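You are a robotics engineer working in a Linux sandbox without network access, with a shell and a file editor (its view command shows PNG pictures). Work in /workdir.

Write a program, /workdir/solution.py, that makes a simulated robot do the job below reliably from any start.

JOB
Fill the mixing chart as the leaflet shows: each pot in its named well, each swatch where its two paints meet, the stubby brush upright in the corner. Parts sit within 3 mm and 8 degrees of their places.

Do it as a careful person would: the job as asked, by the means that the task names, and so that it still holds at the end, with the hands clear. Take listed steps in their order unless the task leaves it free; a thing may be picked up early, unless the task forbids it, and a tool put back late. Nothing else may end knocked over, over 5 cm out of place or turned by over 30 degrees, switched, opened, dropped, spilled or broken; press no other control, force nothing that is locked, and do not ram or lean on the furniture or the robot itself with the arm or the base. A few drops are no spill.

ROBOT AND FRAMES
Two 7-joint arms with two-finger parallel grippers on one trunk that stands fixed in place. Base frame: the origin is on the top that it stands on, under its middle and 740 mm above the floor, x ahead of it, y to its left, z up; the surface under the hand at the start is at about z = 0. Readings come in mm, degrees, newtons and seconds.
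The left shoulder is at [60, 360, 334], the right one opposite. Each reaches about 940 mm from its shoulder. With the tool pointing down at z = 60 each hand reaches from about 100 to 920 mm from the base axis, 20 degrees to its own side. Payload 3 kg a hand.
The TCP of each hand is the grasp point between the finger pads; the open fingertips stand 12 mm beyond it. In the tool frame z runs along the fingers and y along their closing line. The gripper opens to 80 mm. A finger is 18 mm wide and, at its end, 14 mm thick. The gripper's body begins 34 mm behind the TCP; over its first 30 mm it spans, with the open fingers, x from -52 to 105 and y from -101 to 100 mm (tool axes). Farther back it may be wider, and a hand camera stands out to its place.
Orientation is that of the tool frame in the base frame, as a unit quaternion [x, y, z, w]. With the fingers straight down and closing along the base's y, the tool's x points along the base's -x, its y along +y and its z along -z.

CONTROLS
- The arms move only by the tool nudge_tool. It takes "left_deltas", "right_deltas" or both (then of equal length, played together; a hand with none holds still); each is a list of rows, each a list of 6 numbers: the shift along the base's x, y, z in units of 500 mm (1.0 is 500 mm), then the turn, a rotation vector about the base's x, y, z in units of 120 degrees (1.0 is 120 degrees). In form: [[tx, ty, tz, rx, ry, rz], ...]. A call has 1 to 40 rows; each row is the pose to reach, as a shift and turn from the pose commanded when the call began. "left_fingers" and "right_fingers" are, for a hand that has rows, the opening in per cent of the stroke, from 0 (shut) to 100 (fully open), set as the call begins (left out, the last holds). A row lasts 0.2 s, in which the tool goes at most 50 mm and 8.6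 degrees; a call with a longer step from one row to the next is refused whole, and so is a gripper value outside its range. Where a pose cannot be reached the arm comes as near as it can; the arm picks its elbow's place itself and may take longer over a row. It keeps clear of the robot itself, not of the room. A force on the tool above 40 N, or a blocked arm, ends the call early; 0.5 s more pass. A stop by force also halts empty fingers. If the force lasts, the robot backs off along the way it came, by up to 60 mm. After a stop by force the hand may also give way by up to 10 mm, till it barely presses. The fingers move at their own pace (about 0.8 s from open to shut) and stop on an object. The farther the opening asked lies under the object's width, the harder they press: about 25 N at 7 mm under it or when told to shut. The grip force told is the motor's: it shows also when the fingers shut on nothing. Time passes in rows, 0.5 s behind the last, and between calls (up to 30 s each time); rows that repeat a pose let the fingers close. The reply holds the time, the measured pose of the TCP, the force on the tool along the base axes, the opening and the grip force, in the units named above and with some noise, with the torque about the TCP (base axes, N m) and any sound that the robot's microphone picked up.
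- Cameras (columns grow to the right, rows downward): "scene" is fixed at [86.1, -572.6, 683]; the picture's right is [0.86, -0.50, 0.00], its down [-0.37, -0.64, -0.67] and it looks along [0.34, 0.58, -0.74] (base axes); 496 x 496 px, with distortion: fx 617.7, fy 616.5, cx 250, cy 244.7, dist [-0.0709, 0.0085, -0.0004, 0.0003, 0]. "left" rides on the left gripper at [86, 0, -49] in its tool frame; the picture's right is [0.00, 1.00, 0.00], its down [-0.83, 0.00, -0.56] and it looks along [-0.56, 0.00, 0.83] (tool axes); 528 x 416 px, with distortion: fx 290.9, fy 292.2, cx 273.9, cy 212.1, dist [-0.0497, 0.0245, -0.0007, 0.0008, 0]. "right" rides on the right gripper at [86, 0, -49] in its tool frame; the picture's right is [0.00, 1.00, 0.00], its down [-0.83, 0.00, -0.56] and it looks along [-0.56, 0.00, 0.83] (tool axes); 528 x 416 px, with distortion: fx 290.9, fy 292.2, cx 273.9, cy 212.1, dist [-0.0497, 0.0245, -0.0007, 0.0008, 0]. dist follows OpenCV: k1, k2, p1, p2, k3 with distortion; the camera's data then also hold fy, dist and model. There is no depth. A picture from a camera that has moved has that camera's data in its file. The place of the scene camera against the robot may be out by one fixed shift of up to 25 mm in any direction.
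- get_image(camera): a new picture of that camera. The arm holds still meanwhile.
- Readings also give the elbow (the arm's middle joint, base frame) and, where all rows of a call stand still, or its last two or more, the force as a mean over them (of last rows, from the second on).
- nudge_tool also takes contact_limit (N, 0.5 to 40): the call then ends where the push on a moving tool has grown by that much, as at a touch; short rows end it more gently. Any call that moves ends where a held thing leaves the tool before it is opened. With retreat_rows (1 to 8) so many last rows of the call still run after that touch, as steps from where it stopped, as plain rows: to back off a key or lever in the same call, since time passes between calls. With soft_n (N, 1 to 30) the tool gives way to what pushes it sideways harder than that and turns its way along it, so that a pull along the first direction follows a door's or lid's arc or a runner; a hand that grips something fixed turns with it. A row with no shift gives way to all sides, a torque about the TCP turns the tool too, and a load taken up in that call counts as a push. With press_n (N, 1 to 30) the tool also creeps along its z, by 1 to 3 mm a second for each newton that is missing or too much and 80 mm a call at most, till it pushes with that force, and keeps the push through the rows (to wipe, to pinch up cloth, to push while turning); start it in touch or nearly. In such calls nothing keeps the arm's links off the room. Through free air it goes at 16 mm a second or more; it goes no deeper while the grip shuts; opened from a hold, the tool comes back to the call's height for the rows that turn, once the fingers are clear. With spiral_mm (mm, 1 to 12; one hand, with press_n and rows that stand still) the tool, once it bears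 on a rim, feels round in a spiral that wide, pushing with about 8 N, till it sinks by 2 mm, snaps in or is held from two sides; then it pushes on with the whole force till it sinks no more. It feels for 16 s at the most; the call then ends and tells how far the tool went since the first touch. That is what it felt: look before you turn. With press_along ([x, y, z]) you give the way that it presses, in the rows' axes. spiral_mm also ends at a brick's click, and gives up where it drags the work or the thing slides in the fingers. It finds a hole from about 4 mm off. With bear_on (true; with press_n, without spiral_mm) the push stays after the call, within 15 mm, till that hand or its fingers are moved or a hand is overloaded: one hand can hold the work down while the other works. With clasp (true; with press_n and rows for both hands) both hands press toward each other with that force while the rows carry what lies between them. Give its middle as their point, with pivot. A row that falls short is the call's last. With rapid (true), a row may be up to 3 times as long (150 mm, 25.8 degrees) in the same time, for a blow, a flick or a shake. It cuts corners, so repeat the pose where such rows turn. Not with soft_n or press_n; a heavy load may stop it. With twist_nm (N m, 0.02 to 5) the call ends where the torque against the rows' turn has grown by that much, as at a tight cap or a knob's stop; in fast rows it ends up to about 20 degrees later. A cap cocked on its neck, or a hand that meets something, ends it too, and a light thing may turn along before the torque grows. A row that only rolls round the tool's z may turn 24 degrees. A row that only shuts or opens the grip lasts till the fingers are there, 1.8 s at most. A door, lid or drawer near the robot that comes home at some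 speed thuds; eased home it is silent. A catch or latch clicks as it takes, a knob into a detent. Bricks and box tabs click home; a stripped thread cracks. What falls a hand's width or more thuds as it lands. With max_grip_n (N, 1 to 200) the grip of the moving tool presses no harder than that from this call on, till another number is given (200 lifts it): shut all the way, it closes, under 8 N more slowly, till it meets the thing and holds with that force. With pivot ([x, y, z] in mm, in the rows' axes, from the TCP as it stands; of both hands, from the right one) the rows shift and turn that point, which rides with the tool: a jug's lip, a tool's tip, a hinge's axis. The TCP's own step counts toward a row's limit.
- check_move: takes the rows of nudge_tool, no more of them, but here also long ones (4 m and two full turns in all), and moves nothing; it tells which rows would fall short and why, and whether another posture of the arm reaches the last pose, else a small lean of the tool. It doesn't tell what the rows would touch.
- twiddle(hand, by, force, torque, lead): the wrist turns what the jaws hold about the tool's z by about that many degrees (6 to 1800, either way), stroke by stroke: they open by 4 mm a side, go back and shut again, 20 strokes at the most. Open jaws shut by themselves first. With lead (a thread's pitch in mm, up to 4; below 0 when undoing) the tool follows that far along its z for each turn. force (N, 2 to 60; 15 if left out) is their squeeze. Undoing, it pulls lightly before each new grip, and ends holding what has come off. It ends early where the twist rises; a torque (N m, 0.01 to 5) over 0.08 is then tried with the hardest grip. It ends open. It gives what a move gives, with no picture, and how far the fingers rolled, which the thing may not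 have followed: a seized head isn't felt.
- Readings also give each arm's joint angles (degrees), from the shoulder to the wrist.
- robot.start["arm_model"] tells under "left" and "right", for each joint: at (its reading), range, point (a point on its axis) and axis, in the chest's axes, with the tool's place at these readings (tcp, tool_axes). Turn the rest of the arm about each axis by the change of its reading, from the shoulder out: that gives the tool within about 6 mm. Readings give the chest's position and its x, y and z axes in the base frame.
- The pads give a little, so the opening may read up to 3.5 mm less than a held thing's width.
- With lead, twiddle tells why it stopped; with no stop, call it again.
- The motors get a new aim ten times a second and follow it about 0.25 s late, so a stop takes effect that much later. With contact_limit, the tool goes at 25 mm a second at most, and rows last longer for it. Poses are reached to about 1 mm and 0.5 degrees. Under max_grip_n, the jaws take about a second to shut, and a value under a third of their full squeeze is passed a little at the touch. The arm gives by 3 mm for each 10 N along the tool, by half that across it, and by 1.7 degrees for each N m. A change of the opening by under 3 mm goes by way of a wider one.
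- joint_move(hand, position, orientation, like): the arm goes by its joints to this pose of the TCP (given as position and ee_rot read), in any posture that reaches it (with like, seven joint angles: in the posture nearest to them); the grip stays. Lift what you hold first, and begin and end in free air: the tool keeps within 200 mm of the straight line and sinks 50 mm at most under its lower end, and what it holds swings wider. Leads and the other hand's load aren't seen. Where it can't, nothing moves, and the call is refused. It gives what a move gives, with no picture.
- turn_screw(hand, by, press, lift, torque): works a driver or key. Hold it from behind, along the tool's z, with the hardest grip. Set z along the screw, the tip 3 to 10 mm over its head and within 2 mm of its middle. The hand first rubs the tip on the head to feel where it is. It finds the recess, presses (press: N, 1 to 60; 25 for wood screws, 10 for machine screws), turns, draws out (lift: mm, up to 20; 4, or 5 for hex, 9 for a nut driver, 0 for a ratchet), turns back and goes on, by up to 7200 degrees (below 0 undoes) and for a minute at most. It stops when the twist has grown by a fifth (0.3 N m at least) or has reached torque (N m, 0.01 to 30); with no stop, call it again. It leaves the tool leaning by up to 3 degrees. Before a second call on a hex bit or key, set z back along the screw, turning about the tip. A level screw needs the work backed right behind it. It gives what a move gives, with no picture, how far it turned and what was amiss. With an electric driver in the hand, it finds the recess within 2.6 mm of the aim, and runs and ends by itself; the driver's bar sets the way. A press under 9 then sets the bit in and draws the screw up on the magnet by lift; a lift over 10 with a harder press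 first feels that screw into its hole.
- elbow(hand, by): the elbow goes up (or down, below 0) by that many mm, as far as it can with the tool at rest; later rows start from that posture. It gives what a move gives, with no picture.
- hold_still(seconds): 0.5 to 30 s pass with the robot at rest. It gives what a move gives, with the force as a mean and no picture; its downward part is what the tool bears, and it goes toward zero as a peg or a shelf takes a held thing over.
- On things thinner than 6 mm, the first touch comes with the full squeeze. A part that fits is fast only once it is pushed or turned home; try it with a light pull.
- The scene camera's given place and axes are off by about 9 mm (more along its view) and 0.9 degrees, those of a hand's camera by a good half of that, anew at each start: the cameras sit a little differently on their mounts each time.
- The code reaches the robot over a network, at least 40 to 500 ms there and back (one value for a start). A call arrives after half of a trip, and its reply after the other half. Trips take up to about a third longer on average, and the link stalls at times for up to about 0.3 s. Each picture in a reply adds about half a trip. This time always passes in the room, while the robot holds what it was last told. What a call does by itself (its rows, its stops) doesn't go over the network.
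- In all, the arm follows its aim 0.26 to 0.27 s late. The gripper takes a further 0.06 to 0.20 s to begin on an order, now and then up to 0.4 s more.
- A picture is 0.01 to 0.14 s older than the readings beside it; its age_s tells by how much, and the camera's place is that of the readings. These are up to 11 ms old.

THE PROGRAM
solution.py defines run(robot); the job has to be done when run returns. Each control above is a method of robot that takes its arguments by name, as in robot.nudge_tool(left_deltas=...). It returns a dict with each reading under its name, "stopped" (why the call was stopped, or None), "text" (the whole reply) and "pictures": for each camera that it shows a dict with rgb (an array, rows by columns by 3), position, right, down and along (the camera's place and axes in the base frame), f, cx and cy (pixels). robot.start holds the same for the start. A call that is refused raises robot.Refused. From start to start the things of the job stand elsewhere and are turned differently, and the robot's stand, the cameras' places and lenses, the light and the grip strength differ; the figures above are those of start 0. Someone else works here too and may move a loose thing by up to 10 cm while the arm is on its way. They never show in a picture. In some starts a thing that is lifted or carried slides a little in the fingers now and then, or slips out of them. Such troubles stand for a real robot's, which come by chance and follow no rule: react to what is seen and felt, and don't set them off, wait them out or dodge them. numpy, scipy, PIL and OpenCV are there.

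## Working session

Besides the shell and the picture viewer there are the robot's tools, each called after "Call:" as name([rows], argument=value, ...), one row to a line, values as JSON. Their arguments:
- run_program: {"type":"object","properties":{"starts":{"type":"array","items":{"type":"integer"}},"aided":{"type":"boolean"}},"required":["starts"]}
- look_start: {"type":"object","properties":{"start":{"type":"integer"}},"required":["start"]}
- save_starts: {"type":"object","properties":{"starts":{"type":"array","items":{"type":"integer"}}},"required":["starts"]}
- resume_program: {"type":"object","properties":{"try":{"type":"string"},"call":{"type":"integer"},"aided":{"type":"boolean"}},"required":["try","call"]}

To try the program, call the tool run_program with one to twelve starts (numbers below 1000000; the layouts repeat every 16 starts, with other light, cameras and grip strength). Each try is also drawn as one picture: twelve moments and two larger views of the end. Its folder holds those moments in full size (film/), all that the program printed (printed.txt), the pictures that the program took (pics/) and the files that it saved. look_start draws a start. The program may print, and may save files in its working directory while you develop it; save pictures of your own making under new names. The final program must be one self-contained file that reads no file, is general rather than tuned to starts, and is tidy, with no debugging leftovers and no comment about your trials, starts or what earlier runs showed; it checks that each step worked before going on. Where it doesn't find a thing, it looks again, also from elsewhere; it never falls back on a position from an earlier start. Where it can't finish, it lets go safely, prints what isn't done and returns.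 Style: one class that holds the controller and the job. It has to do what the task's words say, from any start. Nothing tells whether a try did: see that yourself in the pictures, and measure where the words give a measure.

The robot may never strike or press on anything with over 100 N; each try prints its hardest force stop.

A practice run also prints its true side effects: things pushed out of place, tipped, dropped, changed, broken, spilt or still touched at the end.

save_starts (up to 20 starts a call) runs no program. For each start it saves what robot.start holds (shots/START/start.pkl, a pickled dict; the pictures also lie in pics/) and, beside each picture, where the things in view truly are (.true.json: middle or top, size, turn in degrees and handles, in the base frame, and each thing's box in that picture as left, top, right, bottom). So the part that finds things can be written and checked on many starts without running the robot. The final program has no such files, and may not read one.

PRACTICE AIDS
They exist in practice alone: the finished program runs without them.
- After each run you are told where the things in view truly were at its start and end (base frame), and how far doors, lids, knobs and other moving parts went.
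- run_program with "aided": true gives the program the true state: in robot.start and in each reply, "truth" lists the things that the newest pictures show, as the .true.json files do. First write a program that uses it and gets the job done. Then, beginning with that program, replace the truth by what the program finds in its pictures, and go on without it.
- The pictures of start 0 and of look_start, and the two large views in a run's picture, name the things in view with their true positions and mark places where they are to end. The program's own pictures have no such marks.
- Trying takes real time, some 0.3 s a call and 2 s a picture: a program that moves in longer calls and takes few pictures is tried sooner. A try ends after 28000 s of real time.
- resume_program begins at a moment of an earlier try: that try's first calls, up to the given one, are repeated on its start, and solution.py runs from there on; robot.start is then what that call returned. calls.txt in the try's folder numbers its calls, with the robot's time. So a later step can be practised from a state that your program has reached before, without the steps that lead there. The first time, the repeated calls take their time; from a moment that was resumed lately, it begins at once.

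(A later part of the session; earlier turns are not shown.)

Call:
run_program(starts=[144,145,146,147,148,149,150,151,153,157,158,170])

```text
start 144: the program ran to its end; ended at 52 s after 15 calls; force stops 0; side effects: none; picture: runs/023_start144/film.png
truly, at the start (base frame, mm): yellow sample pot middle [359.0, 428.0, 17.0], turned -100.0 degrees; green sample pot middle [208.0, 467.0, 17.0], turned -47.0 degrees; black sample pot middle [428.0, 469.0, 17.0], turned -155.0 degrees; white sample pot middle [311.0, 374.0, 17.0], turned -149.0 degrees; blue sample pot middle [435.0, 374.0, 17.0], turned 80.0 degrees; red sample pot middle [368.0, 489.0, 17.0], turned -121.0 degrees; cream swatch middle [185.0, -203.0, 10.0], turned -21.0 degrees; pale pink swatch middle [380.0, -300.0, 10.0], turned 59.0 degrees; mint swatch middle [452.0, -195.0, 10.0], turned -137.0 degrees; grey swatch middle [386.0, -108.0, 10.0], turned -108.0 degrees; leaf green swatch middle [652.0, -74.0, 10.0], turned 120.0 degrees; violet swatch middle [273.0, -138.0, 10.0], turned 173.0 degrees; navy swatch middle [485.0, -132.0, 10.0], turned 10.0 degrees; orange swatch middle [521.0, -224.0, 10.0], turned -164.0 degrees; crimson swatch middle [228.0, -289.0, 10.0], turned 40.0 degrees; brown swatch middle [285.0, -44.0, 10.0], turned 171.0 degrees
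truly, at the end (base frame, mm): yellow sample pot middle [359.0, 428.0, 17.0], turned -100.0 degrees; green sample pot middle [208.0, 467.0, 17.0], turned -47.0 degrees; black sample pot middle [428.0, 469.0, 17.0], turned -155.0 degrees; white sample pot middle [311.0, 374.0, 17.0], turned -149.0 degrees; blue sample pot middle [435.0, 374.0, 17.0], turned 80.0 degrees; red sample pot middle [368.0, 489.0, 17.0], turned -121.0 degrees; cream swatch middle [185.0, -203.0, 10.0], turned -21.0 degrees; pale pink swatch middle [380.0, -300.0, 10.0], turned 59.0 degrees; mint swatch middle [452.0, -195.0, 10.0], turned -137.0 degrees; grey swatch middle [386.0, -108.0, 10.0], turned -108.0 degrees; leaf green swatch middle [652.0, -74.0, 10.0], turned 120.0 degrees; violet swatch middle [273.0, -138.0, 10.0], turned 173.0 degrees; teal swatch middle [183.0, -58.0, 10.0], turned -142.0 degrees; navy swatch middle [485.0, -132.0, 10.0], turned 10.0 degrees; orange swatch middle [521.0, -224.0, 10.0], turned -164.0 degrees; crimson swatch middle [228.0, -289.0, 10.0], turned 40.0 degrees
Not in place: yellow pot, magenta pot, green pot, black pot, white pot, blue pot, red pot, cream swatch, pale pink swatch, mint swatch, grey swatch, leaf green swatch, violet swatch, teal swatch, navy swatch, orange swatch, crimson swatch, brown swatch, maroon swatch, brush.
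calls 15 real 180 MB 194 pecks 0 ['14:leaflet is not in sight']

start 145: the program ran to its end; ended at 1478 s after 728 calls; force stops 0; side effects: none; picture: runs/023_start145/film.png
truly, at the start (base frame, mm): yellow sample pot middle [356.0, 554.0, 17.0], turned -5.0 degrees; magenta sample pot middle [355.0, 632.0, 17.0], turned -5.0 degrees; black sample pot middle [393.0, 462.0, 17.0], turned 178.0 degrees; white sample pot middle [298.0, 474.0, 17.0], turned -131.0 degrees; blue sample pot middle [464.0, 467.0, 17.0], turned -79.0 degrees; cream swatch middle [134.0, -92.0, 10.0], turned -41.0 degrees; pale pink swatch middle [397.0, -307.0, 10.0], turned 25.0 degrees; mint swatch middle [172.0, 222.0, 10.0], turned 149.0 degrees; grey swatch middle [82.0, 78.0, 10.0], turned 160.0 degrees; leaf green swatch middle [528.0, -257.0, 10.0], turned 62.0 degrees; violet swatch middle [487.0, -346.0, 10.0], turned 71.0 degrees; teal swatch middle [303.0, -44.0, 10.0], turned -138.0 degrees; navy swatch middle [166.0, 23.0, 10.0], turned 42.0 degrees; orange swatch middle [275.0, -240.0, 10.0], turned -120.0 degrees; crimson swatch middle [478.0, -57.0, 10.0], turned 47.0 degrees; brown swatch middle [477.0, -153.0, 10.0], turned -179.0 degrees
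truly, at the end (base frame, mm): yellow sample pot middle [422.0, 232.0, 31.0], turned -65.0 degrees; magenta sample pot middle [421.0, 169.0, 31.0], turned -81.0 degrees; green sample pot middle [422.0, 108.0, 31.0], turned 4.0 degrees; black sample pot middle [421.0, 45.0, 31.0], turned 70.0 degrees; white sample pot middle [369.0, 296.0, 31.0], turned -176.0 degrees; blue sample pot middle [319.0, 296.0, 31.0], turned -125.0 degrees; red sample pot middle [269.0, 295.0, 31.0], turned 40.0 degrees; cream swatch middle [369.0, 232.0, 24.0], turned 90.0 degrees; pale pink swatch middle [369.0, 170.0, 24.0], turned 90.0 degrees; mint swatch middle [369.0, 108.0, 24.0], turned 90.0 degrees; grey swatch middle [369.0, 46.0, 24.0], turned 90.0 degrees; leaf green swatch middle [319.0, 232.0, 24.0], turned 90.0 degrees; violet swatch middle [319.0, 170.0, 24.0], turned 90.0 degrees; teal swatch middle [319.0, 108.0, 24.0], turned -90.0 degrees; navy swatch middle [319.0, 46.0, 24.0], turned -90.0 degrees; orange swatch middle [270.0, 232.0, 24.0], turned -90.0 degrees
The chart is complete.
calls 728 real 2309 MB 311 pecks 23 ['150:black pot slipped out of fingers', 'seek black pot', '228:black pot slipped out of fingers', 'seek black pot', '249:black pot slipped out of fingers', 'seek black pot', 'seek black pot', '433:slid', '438:pale pink slipped out of fingers', 'seek pale pink', '482:grey slipped out of fingers', 'seek grey', '580:navy slipped out of fingers', 'seek navy']

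start 146: the program ran to its end; ended at 1066 s after 542 calls; force stops 1, the hardest at 40 N; side effects: none; picture: runs/023_start146/film.png
truly, at the start (base frame, mm): yellow sample pot middle [167.0, 170.0, 17.0], turned -55.0 degrees; magenta sample pot middle [402.0, 275.0, 17.0], turned -177.0 degrees; green sample pot middle [234.0, 402.0, 17.0], turned -90.0 degrees; black sample pot middle [301.0, 383.0, 17.0], turned -154.0 degrees; white sample pot middle [146.0, 68.0, 17.0], turned -118.0 degrees; blue sample pot middle [341.0, 275.0, 17.0], turned -106.0 degrees; red sample pot middle [394.0, 431.0, 17.0], turned -146.0 degrees; cream swatch middle [611.0, -152.0, 10.0], turned -104.0 degrees; pale pink swatch middle [144.0, -227.0, 10.0], turned 86.0 degrees; mint swatch middle [332.0, -170.0, 10.0], turned 70.0 degrees; grey swatch middle [147.0, -117.0, 10.0], turned 89.0 degrees; leaf green swatch middle [453.0, -355.0, 10.0], turned 23.0 degrees; violet swatch middle [268.0, -261.0, 10.0], turned 116.0 degrees; teal swatch middle [531.0, -243.0, 10.0], turned 74.0 degrees; navy swatch middle [253.0, -139.0, 10.0], turned 128.0 degrees; orange swatch middle [440.0, -180.0, 10.0], turned 88.0 degrees
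truly, at the end (base frame, mm): yellow sample pot middle [421.0, 133.0, 31.0], turned -85.0 degrees; magenta sample pot middle [421.0, 71.0, 31.0], turned 168.0 degrees; green sample pot middle [422.0, 8.0, 31.0], turned -60.0 degrees; black sample pot middle [420.0, -54.0, 31.0], turned 176.0 degrees; white sample pot middle [368.0, 195.0, 31.0], turned -148.0 degrees; blue sample pot middle [318.0, 195.0, 31.0], turned -106.0 degrees; red sample pot middle [269.0, 196.0, 31.0], turned -176.0 degrees; cream swatch middle [369.0, 132.0, 24.0], turned -90.0 degrees; pale pink swatch middle [369.0, 70.0, 24.0], turned -90.0 degrees; mint swatch middle [369.0, 8.0, 24.0], turned 90.0 degrees; grey swatch middle [369.0, -54.0, 24.0], turned 90.0 degrees; leaf green swatch middle [319.0, 132.0, 24.0], turned 90.0 degrees; violet swatch middle [319.0, 70.0, 24.0], turned 90.0 degrees; teal swatch middle [319.0, 8.0, 24.0], turned 90.0 degrees; navy swatch middle [319.0, -54.0, 24.0], turned 90.0 degrees; orange swatch middle [269.0, 133.0, 24.0], turned 90.0 degrees
The chart is complete.
calls 542 real 1683 MB 305 pecks 29 ['253:slid', '256:slid']

start 147: the program ran to its end; ended at 1152 s after 577 calls; force stops 2, the hardest at 40 N; side effects: none; picture: runs/023_start147/film.png
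truly, at the start (base frame, mm): yellow sample pot middle [318.0, 410.0, 17.0], turned -165.0 degrees; magenta sample pot middle [576.0, 389.0, 17.0], turned -171.0 degrees; green sample pot middle [201.0, 430.0, 17.0], turned 126.0 degrees; black sample pot middle [297.0, 354.0, 17.0], turned 47.0 degrees; white sample pot middle [449.0, 372.0, 17.0], turned 12.0 degrees; blue sample pot middle [221.0, 285.0, 17.0], turned 45.0 degrees; red sample pot middle [359.0, 296.0, 17.0], turned -131.0 degrees; cream swatch middle [256.0, -155.0, 10.0], turned -131.0 degrees; pale pink swatch middle [110.0, 65.0, 10.0], turned 47.0 degrees; mint swatch middle [209.0, -335.0, 10.0], turned 28.0 degrees; grey swatch middle [453.0, 95.0, 10.0], turned -43.0 degrees; leaf green swatch middle [332.0, -183.0, 10.0], turned 53.0 degrees; violet swatch middle [476.0, -337.0, 10.0], turned 119.0 degrees; teal swatch middle [381.0, -249.0, 10.0], turned -104.0 degrees; navy swatch middle [192.0, -212.0, 10.0], turned 98.0 degrees; orange swatch middle [345.0, -319.0, 10.0], turned 130.0 degrees
truly, at the end (base frame, mm): yellow sample pot middle [371.0, 133.0, 31.0], turned 150.0 degrees; magenta sample pot middle [372.0, 70.0, 31.0], turned 145.0 degrees; green sample pot middle [370.0, 8.0, 31.0], turned 51.0 degrees; black sample pot middle [371.0, -53.0, 31.0], turned 17.0 degrees; white sample pot middle [319.0, 196.0, 31.0], turned 12.0 degrees; blue sample pot middle [270.0, 196.0, 31.0], turned -33.0 degrees; red sample pot middle [219.0, 195.0, 31.0], turned -116.0 degrees; cream swatch middle [319.0, 132.0, 24.0], turned -90.0 degrees; pale pink swatch middle [319.0, 70.0, 24.0], turned 90.0 degrees; mint swatch middle [319.0, 8.0, 24.0], turned 90.0 degrees; grey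 swatch middle [319.0, -54.0, 24.0], turned -91.0 degrees; leaf green swatch middle [269.0, 132.0, 24.0], turned 90.0 degrees; violet swatch middle [268.0, 70.0, 24.0], turned -90.0 degrees; teal swatch middle [269.0, 8.0, 24.0], turned -90.0 degrees; navy swatch middle [269.0, -54.0, 24.0], turned 90.0 degrees; orange swatch middle [219.0, 132.0, 24.0], turned 90.0 degrees
The chart is complete.
calls 577 real 1853 MB 301 pecks 37 ['193:right arm refuses way', '202:right arm refuses way']

start 148: the program ran to its end; ended at 1137 s after 529 calls; force stops 0; side effects: none; picture: runs/023_start148/film.png
truly, at the start (base frame, mm): yellow sample pot middle [156.0, 557.0, 17.0], turned -171.0 degrees; magenta sample pot middle [200.0, 483.0, 17.0], turned -27.0 degrees; green sample pot middle [309.0, 464.0, 17.0], turned -36.0 degrees; black sample pot middle [207.0, 579.0, 17.0], turned 172.0 degrees; white sample pot middle [398.0, 482.0, 17.0], turned 45.0 degrees; blue sample pot middle [307.0, 634.0, 17.0], turned -18.0 degrees; red sample pot middle [487.0, 550.0, 17.0], turned -162.0 degrees; cream swatch middle [259.0, -135.0, 10.0], turned 104.0 degrees; pale pink swatch middle [315.0, -314.0, 10.0], turned -139.0 degrees; mint swatch middle [160.0, -163.0, 10.0], turned 65.0 degrees; grey swatch middle [391.0, -109.0, 10.0], turned -136.0 degrees; leaf green swatch middle [188.0, -9.0, 10.0], turned 176.0 degrees; violet swatch middle [289.0, -43.0, 10.0], turned 146.0 degrees; teal swatch middle [439.0, -38.0, 10.0], turned -170.0 degrees; navy swatch middle [525.0, -83.0, 10.0], turned -86.0 degrees; orange swatch middle [225.0, -226.0, 10.0], turned 133.0 degrees
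truly, at the end (base frame, mm): yellow sample pot middle [422.0, 232.0, 31.0], turned 113.0 degrees; magenta sample pot middle [421.0, 170.0, 31.0], turned -101.0 degrees; green sample pot middle [422.0, 108.0, 31.0], turned -96.0 degrees; black sample pot middle [421.0, 46.0, 31.0], turned 82.0 degrees; white sample pot middle [369.0, 296.0, 31.0], turned 15.0 degrees; blue sample pot middle [319.0, 295.0, 31.0], turned -48.0 degrees; red sample pot middle [269.0, 294.0, 31.0], turned 153.0 degrees; cream swatch middle [369.0, 232.0, 24.0], turned 90.0 degrees; pale pink swatch middle [369.0, 170.0, 24.0], turned -90.0 degrees; mint swatch middle [369.0, 108.0, 24.0], turned 90.0 degrees; grey swatch middle [369.0, 46.0, 24.0], turned -90.0 degrees; leaf green swatch middle [319.0, 232.0, 24.0], turned 90.0 degrees; violet swatch middle [319.0, 170.0, 24.0], turned -90.0 degrees; teal swatch middle [319.0, 108.0, 24.0], turned -90.0 degrees; navy swatch middle [319.0, 46.0, 24.0], turned -90.0 degrees; orange swatch middle [269.0, 232.0, 24.0], turned 90.0 degrees
The chart is complete.
calls 529 real 1819 MB 297 pecks 37 ['138:fingers got no hold of black pot', 'seek black pot', '368:teal slipped out of fingers', 'seek teal']

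start 149: the program ran to its end; ended at 1016 s after 569 calls; force stops 1, the hardest at 40 N; side effects: none; picture: runs/023_start149/film.png
truly, at the start (base frame, mm): yellow sample pot middle [411.0, 387.0, 17.0], turned -154.0 degrees; magenta sample pot middle [185.0, 271.0, 17.0], turned 53.0 degrees; green sample pot middle [212.0, 410.0, 17.0], turned 144.0 degrees; black sample pot middle [292.0, 367.0, 17.0], turned -46.0 degrees; white sample pot middle [508.0, 276.0, 17.0], turned -77.0 degrees; blue sample pot middle [488.0, 350.0, 17.0], turned -24.0 degrees; red sample pot middle [589.0, 376.0, 17.0], turned 150.0 degrees; cream swatch middle [489.0, -201.0, 10.0], turned 180.0 degrees; pale pink swatch middle [240.0, -221.0, 10.0], turned -171.0 degrees; mint swatch middle [380.0, -86.0, 10.0], turned 6.0 degrees; grey swatch middle [448.0, -306.0, 10.0], turned 61.0 degrees; leaf green swatch middle [282.0, -99.0, 10.0], turned 61.0 degrees; violet swatch middle [239.0, -359.0, 10.0], turned -69.0 degrees; teal swatch middle [435.0, -418.0, 10.0], turned -166.0 degrees; navy swatch middle [298.0, -309.0, 10.0], turned -51.0 degrees; orange swatch middle [148.0, -42.0, 10.0], turned -145.0 degrees
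truly, at the end (base frame, mm): yellow sample pot middle [421.0, 182.0, 31.0], turned 175.0 degrees; magenta sample pot middle [422.0, 121.0, 31.0], turned 37.0 degrees; green sample pot middle [421.0, 58.0, 31.0], turned 99.0 degrees; black sample pot middle [421.0, -4.0, 31.0], turned -76.0 degrees; white sample pot middle [369.0, 246.0, 31.0], turned -77.0 degrees; blue sample pot middle [319.0, 246.0, 31.0], turned -9.0 degrees; red sample pot middle [269.0, 246.0, 31.0], turned 75.0 degrees; cream swatch middle [369.0, 182.0, 24.0], turned -90.0 degrees; pale pink swatch middle [369.0, 120.0, 24.0], turned -89.0 degrees; mint swatch middle [369.0, 58.0, 24.0], turned 90.0 degrees; grey swatch middle [369.0, -4.0, 24.0], turned 90.0 degrees; leaf green swatch middle [319.0, 182.0, 24.0], turned 90.0 degrees; violet swatch middle [319.0, 120.0, 24.0], turned -90.0 degrees; teal swatch middle [319.0, 58.0, 24.0], turned -90.0 degrees; navy swatch middle [319.0, -4.0, 24.0], turned -90.0 degrees; orange swatch middle [269.0, 182.0, 24.0], turned -90.0 degrees
The chart is complete.
calls 569 real 1737 MB 305 pecks 48 ['109:right arm refuses way', '267:slid']

start 150: the program ran to its end; ended at 1079 s after 607 calls; force stops 0; side effects: none; picture: runs/023_start150/film.png
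truly, at the start (base frame, mm): yellow sample pot middle [512.0, 381.0, 17.0], turned -148.0 degrees; magenta sample pot middle [497.0, 71.0, 17.0], turned 177.0 degrees; green sample pot middle [373.0, 368.0, 17.0], turned 18.0 degrees; black sample pot middle [286.0, 447.0, 17.0], turned -39.0 degrees; white sample pot middle [427.0, 517.0, 17.0], turned 162.0 degrees; blue sample pot middle [165.0, 205.0, 17.0], turned 105.0 degrees; red sample pot middle [235.0, 340.0, 17.0], turned 107.0 degrees; cream swatch middle [255.0, -251.0, 10.0], turned -71.0 degrees; pale pink swatch middle [482.0, -358.0, 10.0], turned -37.0 degrees; mint swatch middle [362.0, -233.0, 10.0], turned -116.0 degrees; grey swatch middle [452.0, -220.0, 10.0], turned 105.0 degrees; leaf green swatch middle [627.0, -215.0, 10.0], turned 99.0 degrees; violet swatch middle [421.0, -277.0, 10.0], turned 15.0 degrees; teal swatch middle [275.0, -187.0, 10.0], turned 25.0 degrees; navy swatch middle [102.0, -33.0, 10.0], turned -120.0 degrees; orange swatch middle [302.0, -309.0, 10.0], turned 5.0 degrees
truly, at the end (base frame, mm): yellow sample pot middle [421.0, 132.0, 31.0], turned -178.0 degrees; magenta sample pot middle [421.0, 70.0, 31.0], turned 177.0 degrees; green sample pot middle [422.0, 9.0, 31.0], turned 3.0 degrees; black sample pot middle [421.0, -53.0, 31.0], turned -99.0 degrees; white sample pot middle [370.0, 196.0, 31.0], turned 117.0 degrees; blue sample pot middle [319.0, 196.0, 31.0], turned 90.0 degrees; red sample pot middle [269.0, 195.0, 31.0], turned 137.0 degrees; cream swatch middle [369.0, 132.0, 24.0], turned -90.0 degrees; pale pink swatch middle [369.0, 70.0, 24.0], turned 90.0 degrees; mint swatch middle [369.0, 8.0, 24.0], turned -90.0 degrees; grey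 swatch middle [369.0, -54.0, 24.0], turned 90.0 degrees; leaf green swatch middle [319.0, 132.0, 24.0], turned 90.0 degrees; violet swatch middle [319.0, 70.0, 24.0], turned 90.0 degrees; teal swatch middle [319.0, 8.0, 24.0], turned 90.0 degrees; navy swatch middle [319.0, -54.0, 24.0], turned 90.0 degrees; orange swatch middle [269.0, 132.0, 24.0], turned 90.0 degrees
The chart is complete.
calls 607 real 1726 MB 305 pecks 42 ['207:right arm refuses way', '239:slid', '343:slid', '496:fingers got no hold of brown', 'seek brown', '547:slid']

start 151: the program ran to its end; ended at 1037 s after 494 calls; force stops 0; side effects: none; picture: runs/023_start151/film.png
truly, at the start (base frame, mm): yellow sample pot middle [502.0, 225.0, 17.0], turned 48.0 degrees; magenta sample pot middle [393.0, 384.0, 17.0], turned -68.0 degrees; green sample pot middle [377.0, 475.0, 17.0], turned 4.0 degrees; black sample pot middle [286.0, 434.0, 17.0], turned 96.0 degrees; white sample pot middle [483.0, 541.0, 17.0], turned 3.0 degrees; blue sample pot middle [282.0, 545.0, 17.0], turned -67.0 degrees; red sample pot middle [425.0, 554.0, 17.0], turned 156.0 degrees; cream swatch middle [431.0, -194.0, 10.0], turned -52.0 degrees; pale pink swatch middle [159.0, 238.0, 10.0], turned 131.0 degrees; mint swatch middle [223.0, -43.0, 10.0], turned -103.0 degrees; grey swatch middle [309.0, -105.0, 10.0], turned -112.0 degrees; leaf green swatch middle [617.0, -167.0, 10.0], turned 72.0 degrees; violet swatch middle [150.0, 67.0, 10.0], turned -106.0 degrees; teal swatch middle [504.0, -92.0, 10.0], turned -177.0 degrees; navy swatch middle [105.0, -144.0, 10.0], turned -179.0 degrees; orange swatch middle [311.0, -275.0, 10.0], turned -7.0 degrees
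truly, at the end (base frame, mm): yellow sample pot middle [420.0, 233.0, 31.0], turned 48.0 degrees; magenta sample pot middle [421.0, 171.0, 31.0], turned -98.0 degrees; green sample pot middle [422.0, 108.0, 31.0], turned -57.0 degrees; black sample pot middle [421.0, 46.0, 31.0], turned 36.0 degrees; white sample pot middle [369.0, 296.0, 31.0], turned -27.0 degrees; blue sample pot middle [319.0, 295.0, 31.0], turned -112.0 degrees; red sample pot middle [268.0, 295.0, 31.0], turned 95.0 degrees; cream swatch middle [369.0, 232.0, 24.0], turned -90.0 degrees; pale pink swatch middle [370.0, 170.0, 24.0], turned 90.0 degrees; mint swatch middle [369.0, 108.0, 24.0], turned -90.0 degrees; grey swatch middle [369.0, 46.0, 24.0], turned -90.0 degrees; leaf green swatch middle [319.0, 232.0, 24.0], turned 90.0 degrees; violet swatch middle [319.0, 170.0, 24.0], turned -90.0 degrees; teal swatch middle [319.0, 108.0, 24.0], turned -90.0 degrees; navy swatch middle [319.0, 46.0, 24.0], turned 90.0 degrees; orange swatch middle [269.0, 232.0, 24.0], turned -90.0 degrees
The chart is complete.
calls 494 real 1805 MB 314 pecks 32 []

start 153: the program ran to its end; ended at 923 s after 481 calls; force stops 0; side effects: none; picture: runs/023_start153/film.png
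truly, at the start (base frame, mm): yellow sample pot middle [111.0, 239.0, 17.0], turned 110.0 degrees; magenta sample pot middle [184.0, 324.0, 17.0], turned -120.0 degrees; green sample pot middle [516.0, 225.0, 17.0], turned -18.0 degrees; black sample pot middle [318.0, 561.0, 17.0], turned -66.0 degrees; white sample pot middle [439.0, 413.0, 17.0], turned -174.0 degrees; blue sample pot middle [289.0, 425.0, 17.0], turned 116.0 degrees; cream swatch middle [204.0, -196.0, 10.0], turned 123.0 degrees; pale pink swatch middle [363.0, -48.0, 10.0], turned -132.0 degrees; mint swatch middle [503.0, -77.0, 10.0], turned -63.0 degrees; grey swatch middle [235.0, -301.0, 10.0], turned 77.0 degrees; leaf green swatch middle [300.0, -241.0, 10.0], turned -29.0 degrees; violet swatch middle [448.0, -331.0, 10.0], turned -176.0 degrees; teal swatch middle [393.0, -233.0, 10.0], turned -81.0 degrees; navy swatch middle [527.0, -187.0, 10.0], turned -109.0 degrees; orange swatch middle [462.0, -216.0, 10.0], turned -160.0 degrees; crimson swatch middle [310.0, -114.0, 10.0], turned 105.0 degrees
truly, at the end (base frame, mm): yellow sample pot middle [421.0, 232.0, 31.0], turned 140.0 degrees; magenta sample pot middle [421.0, 170.0, 31.0], turned -135.0 degrees; green sample pot middle [422.0, 107.0, 31.0], turned -32.0 degrees; black sample pot middle [422.0, 46.0, 31.0], turned -141.0 degrees; white sample pot middle [369.0, 296.0, 31.0], turned -144.0 degrees; blue sample pot middle [320.0, 295.0, 31.0], turned 86.0 degrees; red sample pot middle [269.0, 295.0, 31.0], turned -31.0 degrees; cream swatch middle [369.0, 232.0, 24.0], turned 90.0 degrees; pale pink swatch middle [370.0, 170.0, 24.0], turned -90.0 degrees; mint swatch middle [369.0, 108.0, 24.0], turned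 -90.0 degrees; grey swatch middle [369.0, 46.0, 24.0], turned -90.0 degrees; leaf green swatch middle [319.0, 232.0, 24.0], turned -90.0 degrees; violet swatch middle [319.0, 170.0, 24.0], turned -90.0 degrees; teal swatch middle [319.0, 108.0, 24.0], turned -90.0 degrees; navy swatch middle [319.0, 46.0, 24.0], turned -90.0 degrees; orange swatch middle [269.0, 232.0, 24.0], turned -90.0 degrees
The chart is complete.
calls 481 real 1788 MB 304 pecks 23 ['230:not where it was: pale pink', 'seek pale pink']

start 157: the program ran to its end; ended at 1314 s after 654 calls; force stops 0; side effects: none; picture: runs/023_start157/film.png
truly, at the start (base frame, mm): yellow sample pot middle [256.0, 349.0, 17.0], turned -169.0 degrees; magenta sample pot middle [405.0, 267.0, 17.0], turned 124.0 degrees; green sample pot middle [243.0, 193.0, 17.0], turned -175.0 degrees; black sample pot middle [159.0, 67.0, 17.0], turned -106.0 degrees; white sample pot middle [170.0, -16.0, 17.0], turned 7.0 degrees; blue sample pot middle [487.0, 200.0, 17.0], turned 75.0 degrees; red sample pot middle [329.0, 243.0, 17.0], turned -36.0 degrees; cream swatch middle [408.0, -309.0, 10.0], turned -49.0 degrees; pale pink swatch middle [396.0, -442.0, 10.0], turned 177.0 degrees; mint swatch middle [463.0, -312.0, 10.0], turned -78.0 degrees; grey swatch middle [225.0, -292.0, 10.0], turned -118.0 degrees; leaf green swatch middle [322.0, -260.0, 10.0], turned -29.0 degrees; violet swatch middle [370.0, -378.0, 10.0], turned 107.0 degrees; teal swatch middle [420.0, -237.0, 10.0], turned -130.0 degrees; navy swatch middle [512.0, -517.0, 10.0], turned 151.0 degrees; orange swatch middle [304.0, -433.0, 10.0], turned -166.0 degrees
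truly, at the end (base frame, mm): yellow sample pot middle [422.0, 33.0, 31.0], turned -124.0 degrees; magenta sample pot middle [422.0, -29.0, 31.0], turned 107.0 degrees; green sample pot middle [422.0, -91.0, 31.0], turned 154.0 degrees; black sample pot middle [420.0, -153.0, 31.0], turned -156.0 degrees; white sample pot middle [371.0, 96.0, 31.0], turned -9.0 degrees; blue sample pot middle [321.0, 96.0, 31.0], turned 89.0 degrees; red sample pot middle [271.0, 97.0, 31.0], turned -37.0 degrees; cream swatch middle [371.0, 33.0, 24.0], turned -90.0 degrees; pale pink swatch middle [370.0, -29.0, 24.0], turned -91.0 degrees; mint swatch middle [370.0, -90.0, 24.0], turned -90.0 degrees; grey swatch middle [369.0, -153.0, 24.0], turned 89.0 degrees; leaf green swatch middle [320.0, 33.0, 24.0], turned -91.0 degrees; violet swatch middle [320.0, -28.0, 24.0], turned -91.0 degrees; teal swatch middle [319.0, -90.0, 24.0], turned -91.0 degrees; navy swatch middle [319.0, -152.0, 24.0], turned -90.0 degrees; orange swatch middle [271.0, 34.0, 24.0], turned -91.0 degrees
The chart is complete.
calls 654 real 2094 MB 309 pecks 31 ['91:no clear way for arm', '121:magenta pot slipped out of fingers', 'seek magenta pot', '235:black pot slipped out of fingers', 'seek black pot', '414:leaf green slipped out of fingers', 'seek leaf green', '504:slid', '570:not where it was: brown', 'seek brown']

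start 158: the program ran to its end; ended at 1007 s after 483 calls; force stops 0; side effects: none; picture: runs/023_start158/film.png
truly, at the start (base frame, mm): yellow sample pot middle [274.0, 487.0, 17.0], turned -109.0 degrees; magenta sample pot middle [429.0, 400.0, 17.0], turned 47.0 degrees; green sample pot middle [211.0, 401.0, 17.0], turned -31.0 degrees; black sample pot middle [388.0, 511.0, 17.0], turned 54.0 degrees; white sample pot middle [458.0, 508.0, 17.0], turned -62.0 degrees; blue sample pot middle [313.0, 433.0, 17.0], turned 3.0 degrees; red sample pot middle [258.0, 543.0, 17.0], turned 67.0 degrees; cream swatch middle [257.0, -109.0, 10.0], turned 33.0 degrees; pale pink swatch middle [414.0, -110.0, 10.0], turned 159.0 degrees; mint swatch middle [322.0, -135.0, 10.0], turned -14.0 degrees; grey swatch middle [304.0, -57.0, 10.0], turned -6.0 degrees; leaf green swatch middle [428.0, -185.0, 10.0], turned 39.0 degrees; violet swatch middle [391.0, -260.0, 10.0], turned 137.0 degrees; teal swatch middle [482.0, -30.0, 10.0], turned 78.0 degrees; navy swatch middle [606.0, -130.0, 10.0], turned 95.0 degrees; orange swatch middle [159.0, -19.0, 10.0], turned 78.0 degrees
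truly, at the end (base frame, mm): yellow sample pot middle [422.0, 232.0, 31.0], turned -169.0 degrees; magenta sample pot middle [422.0, 170.0, 31.0], turned 18.0 degrees; green sample pot middle [421.0, 108.0, 31.0], turned -61.0 degrees; black sample pot middle [421.0, 46.0, 31.0], turned -6.0 degrees; white sample pot middle [369.0, 295.0, 31.0], turned -92.0 degrees; blue sample pot middle [320.0, 295.0, 31.0], turned -27.0 degrees; red sample pot middle [269.0, 294.0, 31.0], turned 7.0 degrees; cream swatch middle [369.0, 232.0, 24.0], turned 90.0 degrees; pale pink swatch middle [369.0, 170.0, 24.0], turned -90.0 degrees; mint swatch middle [369.0, 108.0, 24.0], turned 90.0 degrees; grey swatch middle [369.0, 46.0, 24.0], turned -90.0 degrees; leaf green swatch middle [319.0, 232.0, 24.0], turned 90.0 degrees; violet swatch middle [319.0, 169.0, 24.0], turned -90.0 degrees; teal swatch middle [319.0, 108.0, 24.0], turned 90.0 degrees; navy swatch middle [319.0, 46.0, 24.0], turned 90.0 degrees; orange swatch middle [269.0, 232.0, 24.0], turned 90.0 degrees
The chart is complete.
calls 483 real 1732 MB 307 pecks 31 ['279:slid']

start 170: the program ran to its end; ended at 1048 s after 503 calls; force stops 0; side effects: none; picture: runs/023_start170/film.png
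truly, at the start (base frame, mm): yellow sample pot middle [275.0, 535.0, 17.0], turned 74.0 degrees; magenta sample pot middle [488.0, 647.0, 17.0], turned -65.0 degrees; green sample pot middle [466.0, 499.0, 17.0], turned -92.0 degrees; white sample pot middle [238.0, 604.0, 17.0], turned -19.0 degrees; blue sample pot middle [403.0, 442.0, 17.0], turned 166.0 degrees; red sample pot middle [363.0, 387.0, 17.0], turned 40.0 degrees; cream swatch middle [182.0, 3.0, 10.0], turned -165.0 degrees; pale pink swatch middle [102.0, -54.0, 10.0], turned -14.0 degrees; mint swatch middle [369.0, -206.0, 10.0], turned -153.0 degrees; grey swatch middle [512.0, -192.0, 10.0], turned -106.0 degrees; leaf green swatch middle [498.0, -93.0, 10.0], turned 117.0 degrees; violet swatch middle [265.0, -70.0, 10.0], turned 121.0 degrees; teal swatch middle [352.0, -52.0, 10.0], turned 177.0 degrees; navy swatch middle [41.0, -149.0, 10.0], turned -49.0 degrees; orange swatch middle [360.0, -289.0, 10.0], turned 171.0 degrees; crimson swatch middle [328.0, -343.0, 10.0], turned 99.0 degrees
truly, at the end (base frame, mm): yellow sample pot middle [421.0, 232.0, 31.0], turned 14.0 degrees; magenta sample pot middle [422.0, 170.0, 31.0], turned -125.0 degrees; green sample pot middle [422.0, 108.0, 31.0], turned -152.0 degrees; black sample pot middle [422.0, 46.0, 31.0], turned -161.0 degrees; white sample pot middle [370.0, 295.0, 31.0], turned -78.0 degrees; blue sample pot middle [320.0, 295.0, 31.0], turned 135.0 degrees; red sample pot middle [269.0, 295.0, 31.0], turned 11.0 degrees; cream swatch middle [369.0, 231.0, 24.0], turned 90.0 degrees; pale pink swatch middle [370.0, 170.0, 24.0], turned -90.0 degrees; mint swatch middle [369.0, 108.0, 24.0], turned -90.0 degrees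; grey swatch middle [369.0, 45.0, 24.0], turned -90.0 degrees; leaf green swatch middle [319.0, 232.0, 24.0], turned 90.0 degrees; violet swatch middle [319.0, 169.0, 24.0], turned 90.0 degrees; teal swatch middle [319.0, 108.0, 24.0], turned -90.0 degrees; navy swatch middle [319.0, 46.0, 24.0], turned 90.0 degrees; orange swatch middle [269.0, 232.0, 24.0], turned -90.0 degrees
The chart is complete.
calls 503 real 1828 MB 304 pecks 27 ['216:not where it was: cream', 'seek cream', '363:no clear way for arm', '365:no clear way for arm', '372:left arm refuses way', '376:no clear way for arm']
```

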